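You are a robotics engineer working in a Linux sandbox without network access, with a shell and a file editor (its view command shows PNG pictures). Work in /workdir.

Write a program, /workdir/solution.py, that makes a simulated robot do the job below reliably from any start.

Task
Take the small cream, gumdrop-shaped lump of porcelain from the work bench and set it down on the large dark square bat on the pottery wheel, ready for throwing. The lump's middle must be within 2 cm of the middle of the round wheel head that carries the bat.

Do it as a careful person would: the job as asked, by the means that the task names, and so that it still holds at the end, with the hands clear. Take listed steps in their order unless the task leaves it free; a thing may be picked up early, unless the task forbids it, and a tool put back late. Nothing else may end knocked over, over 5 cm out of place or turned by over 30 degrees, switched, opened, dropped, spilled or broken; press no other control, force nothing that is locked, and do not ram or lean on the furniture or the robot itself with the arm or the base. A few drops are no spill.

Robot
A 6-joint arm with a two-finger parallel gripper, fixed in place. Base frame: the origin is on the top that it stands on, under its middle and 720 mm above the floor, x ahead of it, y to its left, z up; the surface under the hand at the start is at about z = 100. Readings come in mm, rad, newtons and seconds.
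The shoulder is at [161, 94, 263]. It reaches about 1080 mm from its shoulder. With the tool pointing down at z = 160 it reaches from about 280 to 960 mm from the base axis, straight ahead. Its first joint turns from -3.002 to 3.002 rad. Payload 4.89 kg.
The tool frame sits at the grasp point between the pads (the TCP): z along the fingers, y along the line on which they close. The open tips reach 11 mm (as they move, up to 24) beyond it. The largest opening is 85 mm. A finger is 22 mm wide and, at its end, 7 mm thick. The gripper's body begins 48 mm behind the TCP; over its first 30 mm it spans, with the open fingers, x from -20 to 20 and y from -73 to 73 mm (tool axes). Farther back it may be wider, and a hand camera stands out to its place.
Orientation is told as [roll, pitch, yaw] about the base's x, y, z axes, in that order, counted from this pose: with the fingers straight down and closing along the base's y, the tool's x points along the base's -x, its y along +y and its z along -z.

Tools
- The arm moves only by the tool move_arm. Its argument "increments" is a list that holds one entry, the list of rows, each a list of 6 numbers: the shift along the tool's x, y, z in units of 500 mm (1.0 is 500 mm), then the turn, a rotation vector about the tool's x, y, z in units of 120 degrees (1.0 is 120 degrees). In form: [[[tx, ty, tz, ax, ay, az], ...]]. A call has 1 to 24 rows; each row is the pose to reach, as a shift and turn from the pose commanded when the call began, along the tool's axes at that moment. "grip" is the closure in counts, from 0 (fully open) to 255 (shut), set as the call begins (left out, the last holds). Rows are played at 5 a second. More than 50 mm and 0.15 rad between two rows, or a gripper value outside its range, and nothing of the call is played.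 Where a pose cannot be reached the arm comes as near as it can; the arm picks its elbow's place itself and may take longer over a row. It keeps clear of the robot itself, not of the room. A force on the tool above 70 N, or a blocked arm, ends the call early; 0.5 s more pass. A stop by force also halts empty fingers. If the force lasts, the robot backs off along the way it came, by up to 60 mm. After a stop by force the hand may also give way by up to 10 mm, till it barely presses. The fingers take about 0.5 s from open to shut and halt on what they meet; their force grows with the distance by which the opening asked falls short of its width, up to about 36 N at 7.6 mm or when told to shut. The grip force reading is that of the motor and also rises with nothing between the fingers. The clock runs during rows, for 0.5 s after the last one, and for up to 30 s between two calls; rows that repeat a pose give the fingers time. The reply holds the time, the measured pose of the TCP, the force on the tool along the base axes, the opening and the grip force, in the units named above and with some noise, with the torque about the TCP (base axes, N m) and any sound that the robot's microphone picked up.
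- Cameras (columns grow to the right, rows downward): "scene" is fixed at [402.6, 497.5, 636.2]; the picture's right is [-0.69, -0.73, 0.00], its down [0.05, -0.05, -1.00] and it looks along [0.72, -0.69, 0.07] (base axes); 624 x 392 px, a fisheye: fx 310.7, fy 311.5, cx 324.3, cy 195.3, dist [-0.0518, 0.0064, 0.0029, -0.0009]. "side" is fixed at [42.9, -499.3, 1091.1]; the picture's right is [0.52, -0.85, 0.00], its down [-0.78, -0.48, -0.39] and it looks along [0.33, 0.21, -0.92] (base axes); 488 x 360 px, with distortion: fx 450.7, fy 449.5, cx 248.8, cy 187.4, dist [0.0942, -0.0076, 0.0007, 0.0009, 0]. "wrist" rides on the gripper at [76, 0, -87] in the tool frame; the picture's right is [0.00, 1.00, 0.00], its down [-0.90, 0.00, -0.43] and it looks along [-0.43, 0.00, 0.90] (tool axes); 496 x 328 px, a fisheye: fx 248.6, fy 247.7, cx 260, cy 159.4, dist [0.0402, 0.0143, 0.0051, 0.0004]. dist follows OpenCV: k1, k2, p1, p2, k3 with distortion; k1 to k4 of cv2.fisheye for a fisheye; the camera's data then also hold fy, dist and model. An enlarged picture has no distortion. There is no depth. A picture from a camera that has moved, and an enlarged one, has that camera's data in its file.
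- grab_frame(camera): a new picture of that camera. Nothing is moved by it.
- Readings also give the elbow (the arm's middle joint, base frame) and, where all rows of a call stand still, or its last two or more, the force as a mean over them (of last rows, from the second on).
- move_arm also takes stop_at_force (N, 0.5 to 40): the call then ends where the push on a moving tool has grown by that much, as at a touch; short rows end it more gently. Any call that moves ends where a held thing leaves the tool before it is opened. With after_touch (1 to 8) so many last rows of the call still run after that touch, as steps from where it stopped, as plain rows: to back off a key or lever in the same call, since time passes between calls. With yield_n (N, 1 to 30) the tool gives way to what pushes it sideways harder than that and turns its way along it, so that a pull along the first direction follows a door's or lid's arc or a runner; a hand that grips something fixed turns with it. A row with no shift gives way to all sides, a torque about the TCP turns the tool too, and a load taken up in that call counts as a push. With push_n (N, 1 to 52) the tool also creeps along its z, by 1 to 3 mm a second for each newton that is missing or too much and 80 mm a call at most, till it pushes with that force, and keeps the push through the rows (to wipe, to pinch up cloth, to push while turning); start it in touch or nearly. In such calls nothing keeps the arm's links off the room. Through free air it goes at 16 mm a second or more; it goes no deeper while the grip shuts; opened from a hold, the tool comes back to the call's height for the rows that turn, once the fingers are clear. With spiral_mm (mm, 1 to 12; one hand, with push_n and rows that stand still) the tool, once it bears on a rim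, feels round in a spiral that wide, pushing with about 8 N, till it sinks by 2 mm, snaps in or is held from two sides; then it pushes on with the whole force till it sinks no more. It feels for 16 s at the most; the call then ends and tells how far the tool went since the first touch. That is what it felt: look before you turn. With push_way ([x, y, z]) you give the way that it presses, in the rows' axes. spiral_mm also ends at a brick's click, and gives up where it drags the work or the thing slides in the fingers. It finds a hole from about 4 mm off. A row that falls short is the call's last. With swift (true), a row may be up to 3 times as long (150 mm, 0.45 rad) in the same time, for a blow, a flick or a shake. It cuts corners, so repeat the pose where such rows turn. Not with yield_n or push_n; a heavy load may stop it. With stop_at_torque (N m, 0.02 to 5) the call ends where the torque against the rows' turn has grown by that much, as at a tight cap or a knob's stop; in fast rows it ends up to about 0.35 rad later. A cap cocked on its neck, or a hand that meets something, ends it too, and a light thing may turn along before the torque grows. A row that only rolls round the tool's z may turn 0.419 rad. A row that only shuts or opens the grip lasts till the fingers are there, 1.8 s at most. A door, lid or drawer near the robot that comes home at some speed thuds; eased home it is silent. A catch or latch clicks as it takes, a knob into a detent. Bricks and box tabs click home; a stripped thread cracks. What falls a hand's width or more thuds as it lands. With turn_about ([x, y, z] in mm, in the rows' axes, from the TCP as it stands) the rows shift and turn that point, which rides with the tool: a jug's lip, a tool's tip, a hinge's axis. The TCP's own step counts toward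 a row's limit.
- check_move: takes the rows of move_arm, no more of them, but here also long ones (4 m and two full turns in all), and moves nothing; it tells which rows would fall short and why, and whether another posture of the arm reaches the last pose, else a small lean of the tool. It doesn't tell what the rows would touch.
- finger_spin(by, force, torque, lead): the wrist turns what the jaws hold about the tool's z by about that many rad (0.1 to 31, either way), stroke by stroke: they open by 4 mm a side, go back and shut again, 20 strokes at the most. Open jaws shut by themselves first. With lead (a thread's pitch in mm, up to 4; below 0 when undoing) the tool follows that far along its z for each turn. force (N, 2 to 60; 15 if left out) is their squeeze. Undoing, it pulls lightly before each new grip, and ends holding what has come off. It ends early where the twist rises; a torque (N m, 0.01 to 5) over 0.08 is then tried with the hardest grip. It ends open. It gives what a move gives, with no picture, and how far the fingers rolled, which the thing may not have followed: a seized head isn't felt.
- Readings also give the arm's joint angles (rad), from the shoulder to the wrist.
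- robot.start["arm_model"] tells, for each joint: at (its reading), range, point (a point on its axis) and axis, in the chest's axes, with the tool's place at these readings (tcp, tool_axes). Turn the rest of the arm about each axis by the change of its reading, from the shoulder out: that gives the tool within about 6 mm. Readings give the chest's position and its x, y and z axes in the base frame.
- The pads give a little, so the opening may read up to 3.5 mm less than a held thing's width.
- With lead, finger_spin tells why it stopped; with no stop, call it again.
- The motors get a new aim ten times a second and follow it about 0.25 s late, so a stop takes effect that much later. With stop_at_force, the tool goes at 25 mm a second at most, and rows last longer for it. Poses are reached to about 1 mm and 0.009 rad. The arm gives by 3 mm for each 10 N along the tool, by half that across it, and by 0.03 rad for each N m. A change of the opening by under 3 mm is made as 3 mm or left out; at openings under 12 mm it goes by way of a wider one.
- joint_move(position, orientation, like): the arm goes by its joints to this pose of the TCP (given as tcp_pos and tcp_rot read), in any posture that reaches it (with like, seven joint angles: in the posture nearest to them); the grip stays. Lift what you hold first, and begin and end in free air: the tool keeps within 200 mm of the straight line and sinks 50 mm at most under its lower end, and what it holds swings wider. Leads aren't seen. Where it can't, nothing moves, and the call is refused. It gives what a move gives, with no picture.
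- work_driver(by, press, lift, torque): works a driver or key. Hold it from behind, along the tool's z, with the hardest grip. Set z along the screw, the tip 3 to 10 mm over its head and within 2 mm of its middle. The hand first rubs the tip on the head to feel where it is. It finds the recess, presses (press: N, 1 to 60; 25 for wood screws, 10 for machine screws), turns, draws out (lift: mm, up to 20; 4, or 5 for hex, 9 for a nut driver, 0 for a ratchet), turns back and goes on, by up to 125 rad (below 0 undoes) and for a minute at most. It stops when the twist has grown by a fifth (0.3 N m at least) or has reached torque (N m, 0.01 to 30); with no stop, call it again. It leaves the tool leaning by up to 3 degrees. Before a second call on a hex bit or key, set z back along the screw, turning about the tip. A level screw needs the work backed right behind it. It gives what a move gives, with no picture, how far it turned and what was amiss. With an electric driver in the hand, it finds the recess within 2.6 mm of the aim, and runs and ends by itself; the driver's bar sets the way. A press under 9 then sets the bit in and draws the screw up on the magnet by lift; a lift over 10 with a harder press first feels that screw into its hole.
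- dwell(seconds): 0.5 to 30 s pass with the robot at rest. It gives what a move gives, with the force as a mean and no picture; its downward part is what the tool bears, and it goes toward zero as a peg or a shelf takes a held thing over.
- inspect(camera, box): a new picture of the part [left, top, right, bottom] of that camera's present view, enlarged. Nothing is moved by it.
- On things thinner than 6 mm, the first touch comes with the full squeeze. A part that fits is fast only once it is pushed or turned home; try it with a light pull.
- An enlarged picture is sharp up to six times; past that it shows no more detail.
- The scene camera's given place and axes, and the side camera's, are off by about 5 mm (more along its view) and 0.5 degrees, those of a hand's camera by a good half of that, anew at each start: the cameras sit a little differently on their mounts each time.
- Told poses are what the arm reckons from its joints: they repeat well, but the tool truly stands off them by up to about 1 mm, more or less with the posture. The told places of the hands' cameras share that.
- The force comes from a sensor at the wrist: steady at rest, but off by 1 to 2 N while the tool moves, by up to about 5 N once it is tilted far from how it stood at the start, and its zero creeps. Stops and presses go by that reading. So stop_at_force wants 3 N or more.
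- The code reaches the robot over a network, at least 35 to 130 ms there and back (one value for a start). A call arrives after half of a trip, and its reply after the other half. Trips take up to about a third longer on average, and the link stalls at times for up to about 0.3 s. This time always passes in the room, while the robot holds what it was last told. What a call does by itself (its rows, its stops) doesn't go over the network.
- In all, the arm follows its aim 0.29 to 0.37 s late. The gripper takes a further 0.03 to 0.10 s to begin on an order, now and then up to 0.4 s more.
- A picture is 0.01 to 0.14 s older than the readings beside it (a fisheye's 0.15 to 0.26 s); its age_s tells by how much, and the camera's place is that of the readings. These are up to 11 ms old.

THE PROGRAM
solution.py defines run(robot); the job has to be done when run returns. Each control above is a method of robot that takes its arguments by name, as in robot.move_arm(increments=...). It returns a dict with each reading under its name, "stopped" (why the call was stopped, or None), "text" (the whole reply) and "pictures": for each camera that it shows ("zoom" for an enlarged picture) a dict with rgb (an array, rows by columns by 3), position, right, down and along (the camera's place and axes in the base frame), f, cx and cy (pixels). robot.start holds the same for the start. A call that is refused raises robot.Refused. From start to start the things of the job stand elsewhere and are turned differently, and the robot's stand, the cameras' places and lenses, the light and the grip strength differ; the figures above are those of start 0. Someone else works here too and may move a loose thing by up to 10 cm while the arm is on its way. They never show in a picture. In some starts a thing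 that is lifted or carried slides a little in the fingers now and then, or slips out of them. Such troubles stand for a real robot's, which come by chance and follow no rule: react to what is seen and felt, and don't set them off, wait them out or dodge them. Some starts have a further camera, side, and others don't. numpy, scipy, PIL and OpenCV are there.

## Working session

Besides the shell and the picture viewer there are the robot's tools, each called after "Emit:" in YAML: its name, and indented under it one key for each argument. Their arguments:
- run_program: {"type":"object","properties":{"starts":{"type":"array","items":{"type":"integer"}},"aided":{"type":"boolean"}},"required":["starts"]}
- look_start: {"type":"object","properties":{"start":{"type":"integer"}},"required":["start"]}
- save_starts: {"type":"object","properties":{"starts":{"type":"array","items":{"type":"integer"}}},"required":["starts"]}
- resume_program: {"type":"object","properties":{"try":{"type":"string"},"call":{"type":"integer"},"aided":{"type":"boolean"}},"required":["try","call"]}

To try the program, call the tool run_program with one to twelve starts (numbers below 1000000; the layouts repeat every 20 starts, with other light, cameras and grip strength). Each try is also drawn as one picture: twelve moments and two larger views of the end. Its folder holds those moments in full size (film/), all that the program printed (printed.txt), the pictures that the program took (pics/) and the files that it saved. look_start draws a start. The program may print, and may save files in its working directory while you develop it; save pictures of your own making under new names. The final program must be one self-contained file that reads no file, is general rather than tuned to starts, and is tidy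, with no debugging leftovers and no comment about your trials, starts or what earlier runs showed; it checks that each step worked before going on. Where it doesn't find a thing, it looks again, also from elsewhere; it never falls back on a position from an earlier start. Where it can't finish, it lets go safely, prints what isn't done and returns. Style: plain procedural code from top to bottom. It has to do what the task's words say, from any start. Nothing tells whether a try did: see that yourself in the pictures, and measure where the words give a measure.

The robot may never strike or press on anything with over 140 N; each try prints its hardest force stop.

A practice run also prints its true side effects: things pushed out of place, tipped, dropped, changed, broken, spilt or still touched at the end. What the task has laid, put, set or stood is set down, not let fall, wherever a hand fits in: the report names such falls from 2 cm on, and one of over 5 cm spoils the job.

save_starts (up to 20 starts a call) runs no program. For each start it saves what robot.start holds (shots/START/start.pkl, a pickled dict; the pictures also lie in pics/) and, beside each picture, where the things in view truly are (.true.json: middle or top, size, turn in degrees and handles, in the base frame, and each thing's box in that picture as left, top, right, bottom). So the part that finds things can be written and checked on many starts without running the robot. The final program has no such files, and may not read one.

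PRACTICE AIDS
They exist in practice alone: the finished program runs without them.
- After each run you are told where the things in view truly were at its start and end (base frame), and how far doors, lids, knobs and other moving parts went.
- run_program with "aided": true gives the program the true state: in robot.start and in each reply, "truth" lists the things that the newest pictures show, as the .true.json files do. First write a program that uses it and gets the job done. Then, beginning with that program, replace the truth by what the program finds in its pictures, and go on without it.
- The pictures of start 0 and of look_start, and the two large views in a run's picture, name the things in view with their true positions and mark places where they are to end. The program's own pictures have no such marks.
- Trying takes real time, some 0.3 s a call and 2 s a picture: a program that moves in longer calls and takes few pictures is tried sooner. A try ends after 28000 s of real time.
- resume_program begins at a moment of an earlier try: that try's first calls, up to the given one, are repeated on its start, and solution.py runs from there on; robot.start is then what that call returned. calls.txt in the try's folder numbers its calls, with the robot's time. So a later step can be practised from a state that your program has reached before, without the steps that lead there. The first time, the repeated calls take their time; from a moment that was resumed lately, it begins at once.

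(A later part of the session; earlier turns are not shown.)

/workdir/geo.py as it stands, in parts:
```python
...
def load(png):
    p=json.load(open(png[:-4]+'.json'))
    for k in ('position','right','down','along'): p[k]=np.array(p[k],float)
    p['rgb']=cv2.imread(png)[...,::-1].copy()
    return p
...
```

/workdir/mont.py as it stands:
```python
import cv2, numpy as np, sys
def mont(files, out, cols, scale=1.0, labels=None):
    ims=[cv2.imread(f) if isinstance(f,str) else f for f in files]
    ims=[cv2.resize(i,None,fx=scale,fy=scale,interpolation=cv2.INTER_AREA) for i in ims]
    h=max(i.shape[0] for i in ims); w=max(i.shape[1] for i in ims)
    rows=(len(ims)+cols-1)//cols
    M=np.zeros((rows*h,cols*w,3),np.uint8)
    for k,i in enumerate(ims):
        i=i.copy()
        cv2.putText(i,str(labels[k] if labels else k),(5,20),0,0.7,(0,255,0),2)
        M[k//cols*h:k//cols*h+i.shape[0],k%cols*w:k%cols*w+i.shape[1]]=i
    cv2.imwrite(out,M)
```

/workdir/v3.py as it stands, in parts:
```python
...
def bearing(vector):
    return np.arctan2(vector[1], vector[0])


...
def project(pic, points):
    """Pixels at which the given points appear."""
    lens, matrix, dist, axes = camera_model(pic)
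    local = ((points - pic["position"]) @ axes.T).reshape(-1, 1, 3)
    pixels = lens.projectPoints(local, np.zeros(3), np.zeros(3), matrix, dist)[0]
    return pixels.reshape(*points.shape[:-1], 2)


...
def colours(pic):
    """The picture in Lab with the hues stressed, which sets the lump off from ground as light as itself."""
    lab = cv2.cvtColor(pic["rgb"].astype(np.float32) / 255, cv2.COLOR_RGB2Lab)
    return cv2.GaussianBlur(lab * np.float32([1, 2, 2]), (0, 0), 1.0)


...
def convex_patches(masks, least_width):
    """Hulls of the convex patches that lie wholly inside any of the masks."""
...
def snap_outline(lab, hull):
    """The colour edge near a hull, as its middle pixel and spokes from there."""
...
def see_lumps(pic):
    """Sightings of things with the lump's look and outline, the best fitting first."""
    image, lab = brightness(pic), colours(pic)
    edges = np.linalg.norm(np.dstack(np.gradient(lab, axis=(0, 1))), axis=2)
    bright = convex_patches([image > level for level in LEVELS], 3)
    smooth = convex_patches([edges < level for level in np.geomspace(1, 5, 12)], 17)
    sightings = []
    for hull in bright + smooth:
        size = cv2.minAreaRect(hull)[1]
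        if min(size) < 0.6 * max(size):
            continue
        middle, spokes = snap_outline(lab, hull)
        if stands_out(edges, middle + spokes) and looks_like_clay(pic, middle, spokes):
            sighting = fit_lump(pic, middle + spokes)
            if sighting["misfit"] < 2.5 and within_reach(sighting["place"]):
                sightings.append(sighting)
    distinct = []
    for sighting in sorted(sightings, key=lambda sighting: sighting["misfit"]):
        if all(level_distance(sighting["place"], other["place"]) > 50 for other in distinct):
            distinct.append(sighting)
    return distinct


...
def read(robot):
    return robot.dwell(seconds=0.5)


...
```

Emit:
run_program:
  starts: [0,1,2,3,4,5,6,7,8]
  aided: true

```text
start 0: the program ran to its end; ended at 258 s after 158 calls; force stops 0; side effects: none; picture: runs/013_start0/film.png
truly, at the start (base frame, mm): small porcelain lump middle [191.0, -520.0, 30.0]; wheel head top [660.0, -509.0, 173.0], turned 180.0 degrees; water pail middle [408.0, -229.0, 187.0], turned 180.0 degrees; wheel speed knob middle [615.0, -222.0, 116.0], turned to 0.0 degrees (shut 0.0, open 200.0); wheel direction switch middle [697.0, -203.0, 108.0], turned to 14.0 degrees (shut 14.0, open -14.0); wheel power switch middle [756.0, -188.0, 108.0], turned to 14.0 degrees (shut 14.0, open -14.0); square bat middle [660.0, -509.0, 178.0], turned -155.0 degrees; wheel head middle [660.0, -509.0, 164.0], turned to -0.0 degrees (shut 0.0, open 360.0)
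truly, at the end (base frame, mm): small porcelain lump middle [661.0, -509.0, 212.0]; wheel head top [660.0, -509.0, 173.0], turned 180.0 degrees; square bat middle [660.0, -509.0, 178.0], turned -155.0 degrees; wheel head middle [660.0, -509.0, 164.0], turned to -0.0 degrees (shut 0.0, open 360.0); wheel speed knob middle [615.0, -222.0, 116.0], turned to 0.0 degrees (shut 0.0, open 200.0); wheel direction switch middle [697.0, -203.0, 108.0], turned to 14.0 degrees (shut 14.0, open -14.0); water pail middle [408.0, -229.0, 187.0], turned 180.0 degrees; wheel power switch middle [756.0, -188.0, 108.0], turned to 14.0 degrees (shut 14.0, open -14.0)
truly, parts that move: wheel speed knob turns from 0 (shut) to 200 (open) degrees: 0 at the start, 0 to 0 on the way, 0 at the end; wheel direction switch turns from 14 (shut) to -14 (open) degrees: 14 at the start, 14 to 14 on the way, 14 at the end; wheel power switch turns from 14 (shut) to -14 (open) degrees: 14 at the start, 14 to 14 on the way, 14 at the end; wheel head turns from 0 (shut) to 360 (open) degrees: -0 at the start, -0 to -0 on the way, -0 at the end; clay scale tare button slides from 0 (shut) to 2 (open) mm: -0 at the start, -0 to -0 on the way, -0 at the end
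Done: the lump stands on the bat, 0 mm from the wheel's middle.

start 1: the program ran to its end; ended at 277 s after 187 calls; force stops 0; side effects: none; picture: runs/013_start1/film.png
truly, at the start (base frame, mm): small porcelain lump middle [191.0, -520.0, 30.0]; wheel head top [661.0, -509.0, 173.0], turned 180.0 degrees; water pail middle [408.0, -228.0, 187.0], turned -180.0 degrees; wheel speed knob middle [615.0, -222.0, 116.0], turned to 0.0 degrees (shut 0.0, open 200.0)
truly, at the end (base frame, mm): small porcelain lump middle [661.0, -509.0, 212.0]; wheel head top [661.0, -509.0, 173.0], turned -180.0 degrees; square bat middle [661.0, -509.0, 178.0], turned -154.0 degrees; wheel head middle [661.0, -509.0, 164.0], turned to 0.0 degrees (shut 0.0, open 360.0); wheel speed knob middle [615.0, -222.0, 116.0], turned to 0.0 degrees (shut 0.0, open 200.0); wheel direction switch middle [697.0, -203.0, 108.0], turned to 14.0 degrees (shut 14.0, open -14.0); wheel power switch middle [756.0, -188.0, 108.0], turned to 14.0 degrees (shut 14.0, open -14.0); water pail middle [408.0, -228.0, 187.0], turned -180.0 degrees
truly, parts that move: wheel speed knob turns from 0 (shut) to 200 (open) degrees: 0 at the start, 0 to 0 on the way, 0 at the end; wheel head turns from 0 (shut) to 360 (open) degrees: -0 at the start, -0 to -0 on the way, 0 at the end; wheel direction switch turns from 14 (shut) to -14 (open) degrees: 14 at the start, 14 to 14 on the way, 14 at the end; wheel power switch turns from 14 (shut) to -14 (open) degrees: 14 at the start, 14 to 14 on the way, 14 at the end; clay scale tare button slides from 0 (shut) to 2 (open) mm: -0 at the start, -0 to -0 on the way, -0 at the end
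The lump slipped out of the hand.
Done: the lump stands on the bat, 0 mm from the wheel's middle.

start 2: the program ran to its end; ended at 246 s after 149 calls; force stops 0; side effects: none; picture: runs/013_start2/film.png
truly, at the start (base frame, mm): small porcelain lump middle [241.0, -520.0, 30.0]; wheel head top [711.0, -509.0, 173.0], turned 180.0 degrees; water pail middle [458.0, -228.0, 187.0], turned -180.0 degrees; wheel speed knob middle [665.0, -222.0, 116.0], turned to 0.0 degrees (shut 0.0, open 200.0); wheel direction switch middle [747.0, -203.0, 108.0], turned to 14.0 degrees (shut 14.0, open -14.0); wheel power switch middle [806.0, -188.0, 108.0], turned to 14.0 degrees (shut 14.0, open -14.0)
truly, at the end (base frame, mm): small porcelain lump middle [712.0, -510.0, 212.0]; square bat middle [710.0, -509.0, 178.0], turned -154.0 degrees; wheel head middle [711.0, -509.0, 164.0], turned to -0.0 degrees (shut 0.0, open 360.0); wheel speed knob middle [665.0, -222.0, 116.0], turned to 0.0 degrees (shut 0.0, open 200.0); wheel direction switch middle [747.0, -203.0, 108.0], turned to 14.0 degrees (shut 14.0, open -14.0); wheel power switch middle [806.0, -188.0, 108.0], turned to 14.0 degrees (shut 14.0, open -14.0); water pail middle [458.0, -228.0, 187.0], turned -180.0 degrees
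truly, parts that move: wheel speed knob turns from 0 (shut) to 200 (open) degrees: 0 at the start, 0 to 0 on the way, 0 at the end; wheel direction switch turns from 14 (shut) to -14 (open) degrees: 14 at the start, 14 to 14 on the way, 14 at the end; wheel power switch turns from 14 (shut) to -14 (open) degrees: 14 at the start, 14 to 14 on the way, 14 at the end; wheel head turns from 0 (shut) to 360 (open) degrees: -0 at the start, -0 to -0 on the way, -0 at the end; clay scale tare button slides from 0 (shut) to 2 (open) mm: -0 at the start, -0 to -0 on the way, -0 at the end; wheel head turns from 0 (shut) to 360 (open) degrees: -0 at the start, -0 to -0 on the way, -0 at the end
The lump slipped out of the hand.
Done: the lump stands on the bat, 1 mm from the wheel's middle.

start 3: the program ran to its end; ended at 451 s after 262 calls; force stops 0; side effects: none; picture: runs/013_start3/film.png
truly, at the start (base frame, mm): small porcelain lump middle [241.0, -520.0, 30.0]; wheel head top [710.0, -509.0, 173.0], turned 180.0 degrees; water pail middle [458.0, -229.0, 187.0], turned 180.0 degrees; wheel speed knob middle [665.0, -222.0, 116.0], turned to 0.0 degrees (shut 0.0, open 200.0); square bat middle [710.0, -509.0, 178.0], turned -155.0 degrees; wheel head middle [710.0, -509.0, 164.0], turned to -0.0 degrees (shut 0.0, open 360.0); wheel direction switch middle [747.0, -203.0, 108.0], turned to 14.0 degrees (shut 14.0, open -14.0); wheel power switch middle [806.0, -188.0, 108.0], turned to 14.0 degrees (shut 14.0, open -14.0)
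truly, at the end (base frame, mm): small porcelain lump middle [710.0, -509.0, 212.0]; wheel head top [710.0, -509.0, 173.0], turned 180.0 degrees; square bat middle [710.0, -509.0, 178.0], turned -155.0 degrees; wheel head middle [710.0, -509.0, 164.0], turned to 0.0 degrees (shut 0.0, open 360.0); wheel speed knob middle [665.0, -222.0, 116.0], turned to 0.0 degrees (shut 0.0, open 200.0); wheel direction switch middle [747.0, -203.0, 108.0], turned to 14.0 degrees (shut 14.0, open -14.0); water pail middle [458.0, -229.0, 187.0], turned 180.0 degrees; wheel power switch middle [806.0, -188.0, 108.0], turned to 14.0 degrees (shut 14.0, open -14.0)
truly, parts that move: wheel speed knob turns from 0 (shut) to 200 (open) degrees: 0 at the start, 0 to 0 on the way, 0 at the end; wheel head turns from 0 (shut) to 360 (open) degrees: -0 at the start, -0 to -0 on the way, 0 at the end; wheel direction switch turns from 14 (shut) to -14 (open) degrees: 14 at the start, 14 to 14 on the way, 14 at the end; wheel power switch turns from 14 (shut) to -14 (open) degrees: 14 at the start, 14 to 14 on the way, 14 at the end; clay scale tare button slides from 0 (shut) to 2 (open) mm: -0 at the start, -0 to -0 on the way, -0 at the end
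The lump slipped out of the hand.
Done: the lump stands on the bat, 1 mm from the wheel's middle.

start 4: the program ran to its end; ended at 336 s after 206 calls; force stops 0; side effects: none; picture: runs/013_start4/film.png
truly, at the start (base frame, mm): small porcelain lump middle [241.0, -520.0, 30.0]; wheel head top [711.0, -509.0, 173.0], turned 180.0 degrees; water pail middle [458.0, -228.0, 187.0], turned -180.0 degrees; pottery wheel plug middle [250.0, -713.0, 70.0], turned -180.0 degrees
truly, at the end (base frame, mm): small porcelain lump middle [711.0, -508.0, 212.0]; wheel head top [711.0, -509.0, 173.0], turned -180.0 degrees; square bat middle [711.0, -509.0, 178.0], turned -154.0 degrees; wheel head middle [711.0, -509.0, 164.0], turned to 0.0 degrees (shut 0.0, open 360.0); wheel speed knob middle [665.0, -222.0, 116.0], turned to 0.0 degrees (shut 0.0, open 200.0); wheel direction switch middle [747.0, -203.0, 108.0], turned to 14.0 degrees (shut 14.0, open -14.0); wheel power switch middle [806.0, -188.0, 108.0], turned to 14.0 degrees (shut 14.0, open -14.0); water pail middle [458.0, -228.0, 187.0], turned -180.0 degrees
truly, parts that move: wheel head turns from 0 (shut) to 360 (open) degrees: -0 at the start, -0 to -0 on the way, 0 at the end; wheel speed knob turns from 0 (shut) to 200 (open) degrees: 0 at the start, 0 to 0 on the way, 0 at the end; wheel direction switch turns from 14 (shut) to -14 (open) degrees: 14 at the start, 14 to 14 on the way, 14 at the end; wheel power switch turns from 14 (shut) to -14 (open) degrees: 14 at the start, 14 to 14 on the way, 14 at the end; clay scale tare button slides from 0 (shut) to 2 (open) mm: -0 at the start, -0 to -0 on the way, -0 at the end
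The lump slipped out of the hand.
Done: the lump stands on the bat, 1 mm from the wheel's middle.

start 5: the program ran to its end; ended at 440 s after 265 calls; force stops 0; side effects: none; picture: runs/013_start5/film.png
truly, at the start (base frame, mm): small porcelain lump middle [241.0, -520.0, 30.0]; wheel head top [710.0, -509.0, 173.0], turned 180.0 degrees; water pail middle [458.0, -229.0, 187.0], turned 180.0 degrees; wheel speed knob middle [665.0, -222.0, 116.0], turned to 0.0 degrees (shut 0.0, open 200.0); wheel direction switch middle [747.0, -203.0, 108.0], turned to 14.0 degrees (shut 14.0, open -14.0)
truly, at the end (base frame, mm): small porcelain lump middle [710.0, -507.0, 212.0]; wheel head top [710.0, -509.0, 173.0], turned 180.0 degrees; square bat middle [710.0, -509.0, 178.0], turned -155.0 degrees; wheel head middle [710.0, -509.0, 164.0], turned to 0.0 degrees (shut 0.0, open 360.0); wheel speed knob middle [665.0, -222.0, 116.0], turned to 0.0 degrees (shut 0.0, open 200.0); wheel direction switch middle [747.0, -203.0, 108.0], turned to 14.0 degrees (shut 14.0, open -14.0); water pail middle [458.0, -229.0, 187.0], turned 180.0 degrees; wheel power switch middle [806.0, -188.0, 108.0], turned to 14.0 degrees (shut 14.0, open -14.0)
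truly, parts that move: wheel speed knob turns from 0 (shut) to 200 (open) degrees: 0 at the start, 0 to 0 on the way, 0 at the end; wheel direction switch turns from 14 (shut) to -14 (open) degrees: 14 at the start, 14 to 14 on the way, 14 at the end; wheel head turns from 0 (shut) to 360 (open) degrees: -0 at the start, -0 to -0 on the way, 0 at the end; wheel power switch turns from 14 (shut) to -14 (open) degrees: 14 at the start, 14 to 14 on the way, 14 at the end; clay scale tare button slides from 0 (shut) to 2 (open) mm: -0 at the start, -0 to -0 on the way, -0 at the end
The lump slipped out of the hand.
Done: the lump stands on the bat, 2 mm from the wheel's middle.

start 6: the program ran to its end; ended at 213 s after 155 calls; force stops 0; side effects: none; picture: runs/013_start6/film.png
truly, at the start (base frame, mm): small porcelain lump middle [241.0, -520.0, 30.0]; wheel head top [711.0, -509.0, 173.0], turned 180.0 degrees; water pail middle [458.0, -228.0, 187.0], turned -180.0 degrees; wheel speed knob middle [665.0, -222.0, 116.0], turned to 0.0 degrees (shut 0.0, open 200.0)
truly, at the end (base frame, mm): small porcelain lump middle [589.0, -551.0, 206.0]; wheel head top [711.0, -509.0, 173.0], turned 180.0 degrees
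truly, parts that move: wheel speed knob turns from 0 (shut) to 200 (open) degrees: 0 at the start, 0 to 0 on the way, 0 at the end; wheel head turns from 0 (shut) to 360 (open) degrees: -0 at the start, -0 to -0 on the way, -0 at the end; wheel direction switch turns from 14 (shut) to -14 (open) degrees: 14 at the start, 14 to 14 on the way, 14 at the end; wheel power switch turns from 14 (shut) to -14 (open) degrees: 14 at the start, 14 to 14 on the way, 14 at the end; clay scale tare button slides from 0 (shut) to 2 (open) mm: -0 at the start, -0 to -0 on the way, -0 at the end
The lump slipped out of the hand.
Not done: the lump could not be found, on the bat or elsewhere.

start 7: the program ran to its end; ended at 242 s after 162 calls; force stops 0; side effects: none; picture: runs/013_start7/film.png
truly, at the start (base frame, mm): small porcelain lump middle [241.0, -520.0, 30.0]; wheel head top [711.0, -509.0, 173.0], turned 180.0 degrees; water pail middle [458.0, -228.0, 187.0], turned -180.0 degrees; wheel speed knob middle [665.0, -222.0, 116.0], turned to 0.0 degrees (shut 0.0, open 200.0); wheel direction switch middle [747.0, -203.0, 108.0], turned to 14.0 degrees (shut 14.0, open -14.0); wheel power switch middle [806.0, -188.0, 108.0], turned to 14.0 degrees (shut 14.0, open -14.0); square bat middle [711.0, -509.0, 178.0], turned -154.0 degrees; wheel head middle [711.0, -509.0, 164.0], turned to -0.0 degrees (shut 0.0, open 360.0)
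truly, at the end (base frame, mm): small porcelain lump middle [712.0, -510.0, 212.0]; wheel head top [711.0, -509.0, 173.0], turned -179.0 degrees; square bat middle [711.0, -509.0, 178.0], turned -153.0 degrees; wheel head middle [711.0, -509.0, 164.0], turned to 1.1 degrees (shut 0.0, open 360.0); wheel speed knob middle [665.0, -222.0, 116.0], turned to 0.0 degrees (shut 0.0, open 200.0); wheel direction switch middle [747.0, -203.0, 108.0], turned to 14.0 degrees (shut 14.0, open -14.0); water pail middle [458.0, -228.0, 187.0], turned -180.0 degrees; wheel power switch middle [806.0, -188.0, 108.0], turned to 14.0 degrees (shut 14.0, open -14.0)
truly, parts that move: wheel speed knob turns from 0 (shut) to 200 (open) degrees: 0 at the start, 0 to 0 on the way, 0 at the end; wheel direction switch turns from 14 (shut) to -14 (open) degrees: 14 at the start, 14 to 14 on the way, 14 at the end; wheel power switch turns from 14 (shut) to -14 (open) degrees: 14 at the start, 14 to 14 on the way, 14 at the end; wheel head turns from 0 (shut) to 360 (open) degrees: -0 at the start, -0 to 1.2 on the way, 1.1 at the end; clay scale tare button slides from 0 (shut) to 2 (open) mm: -0 at the start, -0 to -0 on the way, -0 at the end
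The lump slipped out of the hand.
Done: the lump stands on the bat, 1 mm from the wheel's middle.

start 8: the program ran to its end; ended at 197 s after 123 calls; force stops 0; side effects: none; picture: runs/013_start8/film.png
truly, at the start (base frame, mm): small porcelain lump middle [241.0, -520.0, 30.0]; wheel head top [711.0, -509.0, 173.0], turned 180.0 degrees; water pail middle [458.0, -228.0, 187.0], turned -180.0 degrees
truly, at the end (base frame, mm): small porcelain lump middle [707.0, -503.0, 212.0]; wheel head top [711.0, -509.0, 173.0], turned 180.0 degrees; square bat middle [711.0, -509.0, 178.0], turned -154.0 degrees; wheel head middle [711.0, -509.0, 164.0], turned to -0.0 degrees (shut 0.0, open 360.0); wheel speed knob middle [665.0, -222.0, 116.0], turned to 0.0 degrees (shut 0.0, open 200.0); wheel direction switch middle [747.0, -203.0, 108.0], turned to 14.0 degrees (shut 14.0, open -14.0); water pail middle [458.0, -228.0, 187.0], turned -180.0 degrees; wheel power switch middle [806.0, -188.0, 108.0], turned to 14.0 degrees (shut 14.0, open -14.0)
truly, parts that move: wheel head turns from 0 (shut) to 360 (open) degrees: -0 at the start, -0 to -0 on the way, -0 at the end; wheel speed knob turns from 0 (shut) to 200 (open) degrees: 0 at the start, 0 to 0 on the way, 0 at the end; wheel direction switch turns from 14 (shut) to -14 (open) degrees: 14 at the start, 14 to 14 on the way, 14 at the end; wheel power switch turns from 14 (shut) to -14 (open) degrees: 14 at the start, 14 to 14 on the way, 14 at the end; clay scale tare button slides from 0 (shut) to 2 (open) mm: -0 at the start, -0 to -0 on the way, -0 at the end
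The lump slipped out of the hand.
Done: the lump stands on the bat, 7 mm from the wheel's middle.
```

```bash
cd /workdir && for s in 6; do echo == $s; sed -n '/DROP/,$p' runs/013_start$s/log.txt | grep -v 'grip [1-9]' | cut -c1-170 | head -24; done; for s in 0 3 4 5 7; do echo == $s; sed -n '/DROP/,$p' runs/013_start$s/log.txt | grep -E 'measure_lump|pick_up|short|DROP' | cut -c1-150; done
python - <<'EOF'
import glob
from mont import mont
fs=sorted(glob.glob('/workdir/runs/013_start6/pics/*wrist.png'))
print([f[-13:-10] for f in fs])
EOF
```

```text
== 6
  *** DROP at [511.5, -554.9, 308.2]
       grip 0 84.8 0.1 z 308.5 [0.1, -0.3, -0.2]
 117.3 hold() -> False
       grip 0 85.1 0.0 z 308.5 [0.1, -0.1, 0.1]
       true [589.0, -551.0, 206.0] 250.0
 122.8 see_lumps({..}) -> ()
       true [589.0, -551.0, 206.0] 250.0
 124.1 see_lumps({..}) -> ()
       true [589.0, -551.0, 206.0] 250.0
 125.4 see_lumps({..}) -> ()
       true [589.0, -551.0, 206.0] 250.0
 132.4 see_lumps({..}) -> ()
       true [589.0, -551.0, 206.0] 250.0
 137.7 see_lumps({..}) -> ()
       true [589.0, -551.0, 206.0] 250.0
 143.4 see_lumps({..}) -> ()
       true [589.0, -551.0, 206.0] 250.0
 148.7 see_lumps({..}) -> ()
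       true [589.0, -551.0, 206.0] 250.0
 155.9 see_lumps({..}) -> ()
       true [589.0, -551.0, 206.0] 250.0
 161.0 see_lumps({..}) -> ()
       true [589.0, -551.0, 206.0] 250.0
 169.7 see_lumps({..}) -> ()
== 0
  *** DROP at [191.3, -521.3, 71.2]
       short of [191.18, -521.46, -0.5, 0.02, 0.0] at [191.2, -521.6, 72.8]
 171.1 measure_lump([191.6, -524.2, 28.1]) -> {[189.8, -521.5, 31.0] U az0 m0.65}
 193.7 pick_up([189.81, -521.46, 29.5, 0.62, 0.0], None) -> True
       short of [662.04, -510.14, 177.37, 0.62, 0.0] at [661.1, -509.9, 214.3]
 257.8 measure_lump([664.3, -511.7, 211.6]) -> {[661.6, -510.2, 213.5] U az0 m0.51}
== 3
  *** DROP at [302.9, -538.1, 304.1]
 159.9 measure_lump([288.5, -452.2, 37.5]) -> {[290.2, -450.7, 32.7] L az150 m0.53}
 188.4 pick_up([297.13, -454.68, 35.46, -0.52, 0.0], [290.2, -450.7, 32.7]) -> True
       short of [241.02, -519.5, 5.46, -1.14, 0.0] at [241.0, -519.4, 38.7]
 251.3 measure_lump([239.6, -512.7, 30.8]) -> {[238.0, -511.7, 32.1] L az114 m0.59}
 292.5 pick_up([241.28, -518.99, 35.46, -1.15, -0.7], [238.0, -511.7, 32.1]) -> True
       short of [238.03, -511.68, 5.46, -1.15, 0.85] at [238.0, -512.8, 28.7]
 362.7 measure_lump([242.1, -516.5, 29.9]) -> {[240.8, -516.1, 29.9] U az0 m0.56}
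 387.4 pick_up([240.8, -516.08, 29.5, 0.62, 0.0], None) -> True
       short of [710.86, -508.7, 175.86, 0.62, 0.0] at [711.0, -508.5, 213.7]
 450.7 measure_lump([709.9, -507.2, 207.9]) -> {[710.2, -507.9, 211.9] U az0 m0.72}
== 4
  *** DROP at [367.7, -550.7, 309.7]
 154.7 measure_lump([281.3, -512.1, 43.8]) -> {[281.8, -509.7, 38.5] L az108 m0.58}
 194.2 pick_up([284.25, -517.3, 35.46, -1.26, -0.7], [281.8, -509.7, 38.5]) -> True
       short of [281.77, -509.7, 5.46, -1.26, 0.85] at [281.9, -510.1, 28.9]
       short of [310.1, -594.5, 380.0, -1.25, 0.84] at [309.9, -594.3, 357.0]
       short of [309.7, -594.0, 380.0, -1.25, 0.85] at [309.0, -592.8, 360.6]
       short of [309.1, -592.8, 380.0, -1.25, 0.84] at [308.5, -591.9, 364.5]
 239.6 measure_lump([284.8, -519.2, 34.3]) -> {[283.6, -519.1, 40.8] U az0 m0.58}
 276.4 pick_up([283.63, -519.11, 29.5, 0.03, 0.0], [283.6, -519.1, 40.8]) -> True
       short of [710.17, -507.96, 180.11, 0.03, 0.0] at [710.0, -507.6, 213.2]
 335.7 measure_lump([707.4, -506.7, 214.4]) -> {[710.3, -507.4, 212.8] U az0 m0.64}
== 5
  *** DROP at [437.0, -557.1, 304.7]
 156.1 measure_lump([295.3, -499.2, 50.7]) -> {[272.2, -521.7, 34.0] L az60 m0.45}
 186.9 pick_up([268.2, -528.6, 35.46, -2.09, 0.0], [272.2, -521.7, 34.0]) -> True
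       short of [239.88, -519.67, 5.46, -1.14, 0.0] at [240.4, -519.9, 39.0]
 248.0 measure_lump([239.1, -512.9, 26.9]) -> {[237.1, -512.2, 35.0] L az114 m0.37}
 288.2 pick_up([240.33, -519.51, 35.46, -1.15, -0.7], [237.1, -512.2, 35.0]) -> True
       short of [237.07, -512.2, 5.46, -1.15, 0.85] at [238.1, -513.2, 29.5]
 355.3 measure_lump([240.7, -520.8, 25.8]) -> {[240.0, -520.6, 30.4] U az0 m0.51}
 379.8 pick_up([240.03, -520.64, 29.5, 0.63, 0.0], None) -> True
       short of [710.01, -508.34, 176.69, 0.63, 0.0] at [710.0, -508.2, 214.9]
 440.3 measure_lump([710.2, -506.2, 211.4]) -> {[709.4, -506.7, 212.3] U az0 m0.43}
== 7
  *** DROP at [584.5, -547.2, 309.4]
 163.2 measure_lump([577.5, -552.1, 209.0]) -> {[577.6, -550.0, 208.7] U az0 m0.46}
 188.8 pick_up([577.59, -550.05, 208.67, 0.29, 0.0], [577.6, -550.0, 208.7]) -> True
       short of [711.22, -509.91, 180.31, 0.29, 0.0] at [711.1, -509.5, 221.1]
 241.9 measure_lump([712.6, -511.9, 214.6]) -> {[712.4, -510.5, 215.7] U az0 m0.38}
['000', '003', '015', '022', '025', '035', '043', '050', '062', '097', '108', '113', '119', '125', '131', '136', '142', '147', '154', '159', '165', '170', '176', '181']
```

```bash
cd /workdir && python - <<'EOF'
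import glob, cv2, numpy as np
from v3 import *
from geo import load
from mont import mont
L=np.array([589,-551,206.])
ims=[]
for f in sorted(glob.glob('runs/013_start6/pics/*.png')):
    n=int(f.split('/')[-1][:3])
    if n<97 or n>160: continue
    p=load(f); 
    if (L-p['position'])@p['along']<0: continue
    c=project(p,L[None])[0]
    if not(0<c[0]<p['rgb'].shape[1] and 0<c[1]<p['rgb'].shape[0]): continue
    r=p['f']*80/np.linalg.norm(L-p['position']); k=120/r
    M=np.array([[k,0,120-c[0]*k],[0,k,120-c[1]*k]])
    lab=colours(p); e=np.linalg.norm(np.dstack(np.gradient(lab, axis=(0, 1))), axis=2)
    im=cv2.warpAffine(p['rgb'][...,::-1].copy(),M,(240,240),flags=cv2.INTER_CUBIC)
    ei=cv2.warpAffine(np.clip(e*50,0,255).astype(np.uint8),M,(240,240))[...,None].repeat(3,2).copy()
    for h in convex_patches([e < level for level in np.geomspace(1, 5, 12)], 17):
        cv2.polylines(ei,[(120+(h-c)*k).astype(np.int32)],True,(0,0,255),1)
    ims.append(np.vstack([im,ei])); print(f)
mont(ims[:7],'v/a.png',7,1.0)
EOF
```

```text
runs/013_start6/pics/097_wrist.png
runs/013_start6/pics/099_side.png
runs/013_start6/pics/102_scene.png
runs/013_start6/pics/108_wrist.png
runs/013_start6/pics/113_wrist.png
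runs/013_start6/pics/119_wrist.png
runs/013_start6/pics/125_wrist.png
runs/013_start6/pics/131_wrist.png
runs/013_start6/pics/136_wrist.png
runs/013_start6/pics/142_wrist.png
runs/013_start6/pics/147_wrist.png
```

View /workdir/v/a.png

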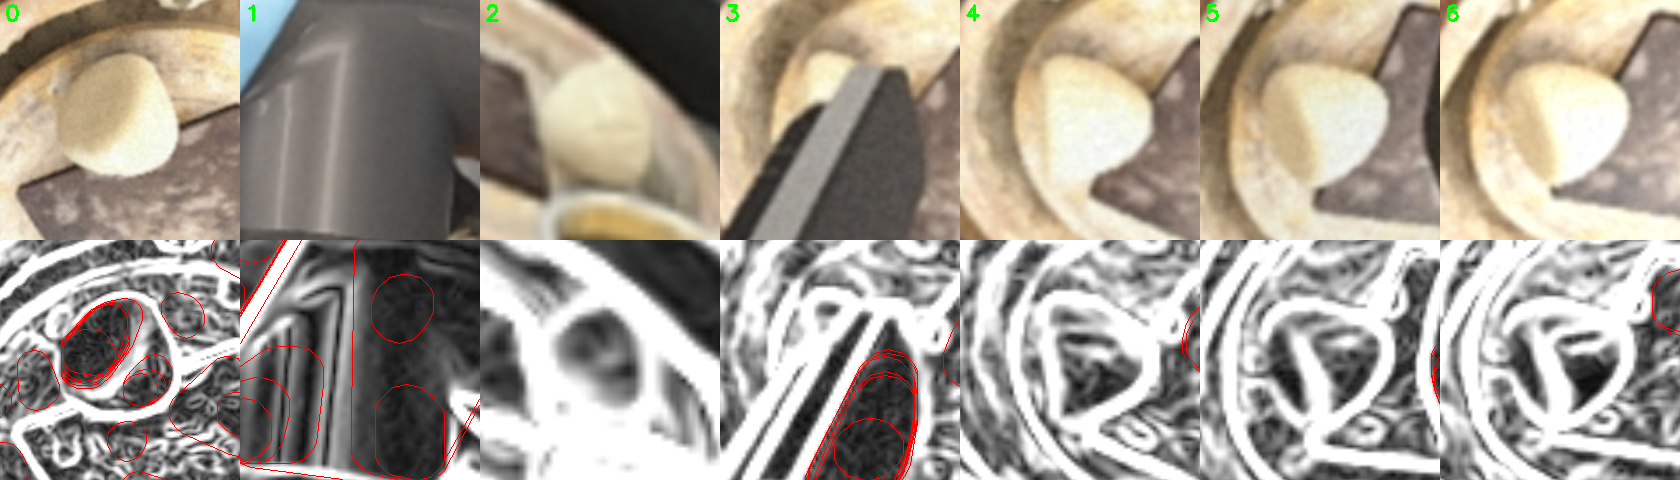

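```bash
cd /workdir && cat > hard.py <<'EOF'
import glob, numpy as np
from geo import load, project
def hard():
    out=[]
    TR={3:(501,-553,233),4:(549,-544,203),5:(543,-537,208)}
    for s,L in TR.items():
        for f in sorted(glob.glob(f'runs/008_start{s}/pics/*.png'))[-3:]: out.append((f,np.array(L,float)))
    for n in ('097_wrist','102_scene','113_wrist','119_wrist','125_wrist','131_wrist','136_wrist'): out.append((f'runs/013_start6/pics/{n}.png',np.array([589,-551,206.])))
    return out
EOF
python - <<'EOF'
import glob, cv2, numpy as np
from v3 import *
from geo import load
from mont import mont
from hard import hard
ims=[]
for f,L in hard():
    p=load(f); c=project(p,L[None])[0]
    r=p['f']*100/np.linalg.norm(L-p['position']); k=90/r
    M=np.array([[k,0,90-c[0]*k],[0,k,90-c[1]*k]])
    lab=colours(p); a=lab[...,1]/2; b=lab[...,2]/2
    g=b*0.25-a
    W=lambda x: cv2.warpAffine(x,M,(180,180))
    G=lambda x: np.clip(x,0,255).astype(np.uint8)[...,None].repeat(3,2)
    w=W(g); 
    ims.append(np.vstack([W(p['rgb'][...,::-1].copy()),G(200+(w-np.median(w[80:100,80:100]))*25)]))
mont(ims,'v/a.png',8,1.0)
EOF
```

```text
(no output)
```

View /workdir/v/a.png

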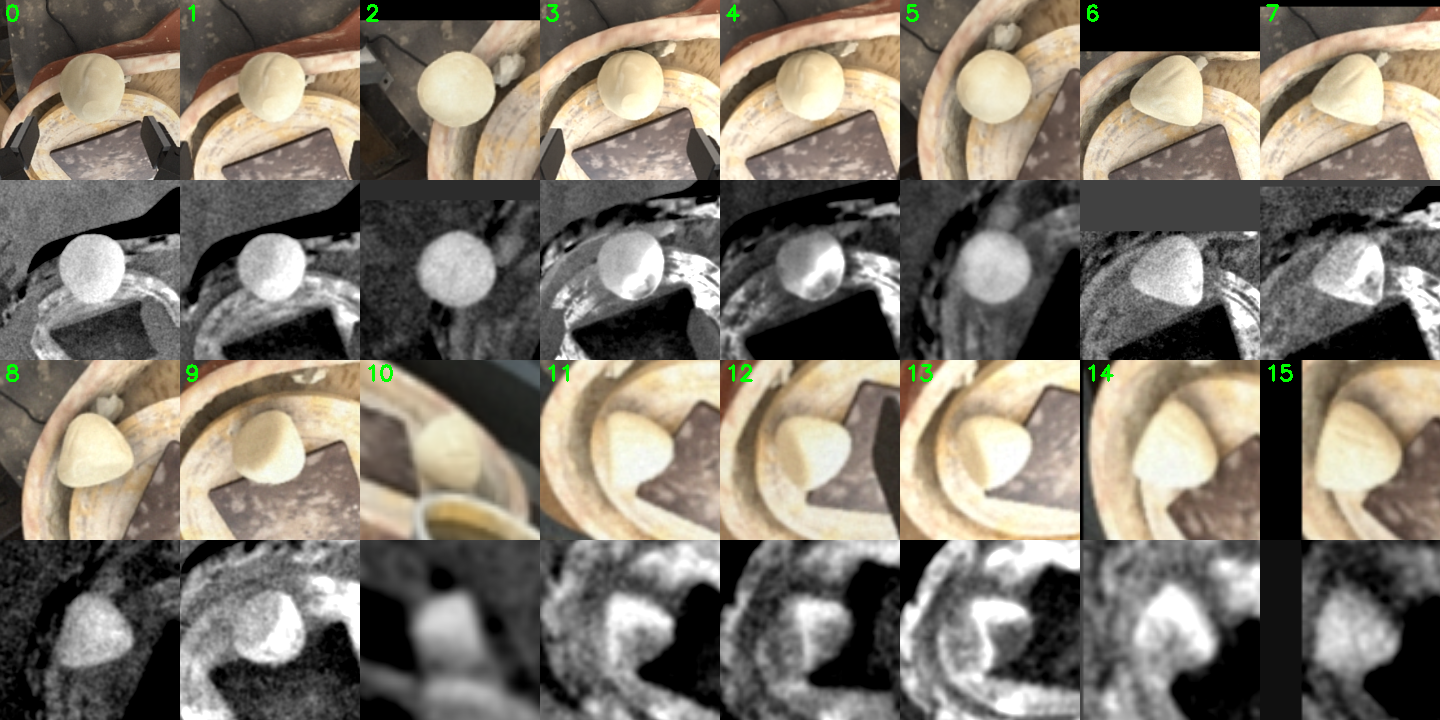

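```bash
cd /workdir && python - <<'EOF'
s=open('v3.py').read()
s=s.replace('''    smooth = convex_patches([edges < level for level in np.geomspace(1, 5, 12)], 17)
    sightings = []
    for hull in bright + smooth:
''','''    sallow = convex_patches([lab[..., 2] / 4 - lab[..., 1] > level for level in range(0, 20)], 13)
    smooth = convex_patches([edges < level for level in np.geomspace(1, 6, 12)], 13)
    sightings = []
    for hull in bright + sallow + smooth:
''')
open('v3.py','w').write(s)
EOF
cat > t13.py <<'EOF'
import time
from v3 import *
from geo import load
from hard import hard
from mont import mont
ims=[]
for f,L in hard():
    p=load(f); t=time.process_time(); a=see_lumps(p); t=time.process_time()-t
    print(f[5:],round(t,2),[(np.round(s['place']-L).tolist(),bool(s['upright']),round(float(s['misfit']),2),round(np.degrees(bearing(s['axis'])))) for s in a])
    if '013' in f:
        c=project(p,L[None])[0]; r=p['f']*70/np.linalg.norm(L-p['position']); k=110/r
        im=cv2.warpAffine(p['rgb'][...,::-1].copy(),np.array([[k,0,110-c[0]*k],[0,k,110-c[1]*k]]),(220,220)); im2=im.copy()
        lab=colours(p); edges=np.linalg.norm(np.dstack(np.gradient(lab, axis=(0, 1))), axis=2)
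        for col,hs in (((255,0,0),convex_patches([lab[..., 2] / 4 - lab[..., 1] > level for level in range(0, 20)], 13)),((0,0,255),convex_patches([edges < level for level in np.geomspace(1, 6, 12)], 13))):
            for h in hs:
                cv2.polylines(im,[(110+(h-c)*k).astype(np.int32)],True,col,1)
                m,sp=snap_outline(lab,h); cv2.polylines(im2,[(110+(m+sp-c)*k).astype(np.int32)],True,col,1)
        ims.append(np.vstack([im,im2]))
mont(ims,'v/a.png',7,1.0)
EOF
python t13.py
```

```text
008_start3/pics/112_wrist.png 0.36 [([1.0, 3.0, -3.0], True, 0.45, 0)]
008_start3/pics/117_wrist.png 0.27 [([-1.0, 2.0, 0.0], True, 0.48, 0)]
008_start3/pics/129_wrist.png 0.34 [([4.0, 4.0, 4.0], True, 0.41, 0)]
008_start4/pics/127_wrist.png 0.31 [([-3.0, 1.0, -2.0], True, 0.54, 0)]
008_start4/pics/131_wrist.png 0.29 [([-3.0, 1.0, 1.0], True, 0.67, 0)]
008_start4/pics/143_wrist.png 0.36 [([-1.0, 4.0, 6.0], True, 0.41, 0)]
008_start5/pics/107_wrist.png 0.27 [([3.0, 1.0, -2.0], False, 0.72, 162), ([63.0, 9.0, 89.0], False, 2.08, 24)]
008_start5/pics/112_wrist.png 0.29 [([2.0, 1.0, -1.0], False, 0.53, 162)]
008_start5/pics/123_wrist.png 0.31 [([5.0, 2.0, 4.0], False, 0.71, 162)]
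013_start6/pics/097_wrist.png 0.26 [([-6.0, 0.0, 12.0], False, 0.6, 42)]
013_start6/pics/102_scene.png 0.34 [([267.0, 47.0, -54.0], False, 2.15, -66)]
013_start6/pics/113_wrist.png 0.33 []
013_start6/pics/119_wrist.png 0.31 []
013_start6/pics/125_wrist.png 0.35 []
013_start6/pics/131_wrist.png 0.25 []
013_start6/pics/136_wrist.png 0.28 [([9.0, -10.0, -7.0], False, 1.33, 48)]
```

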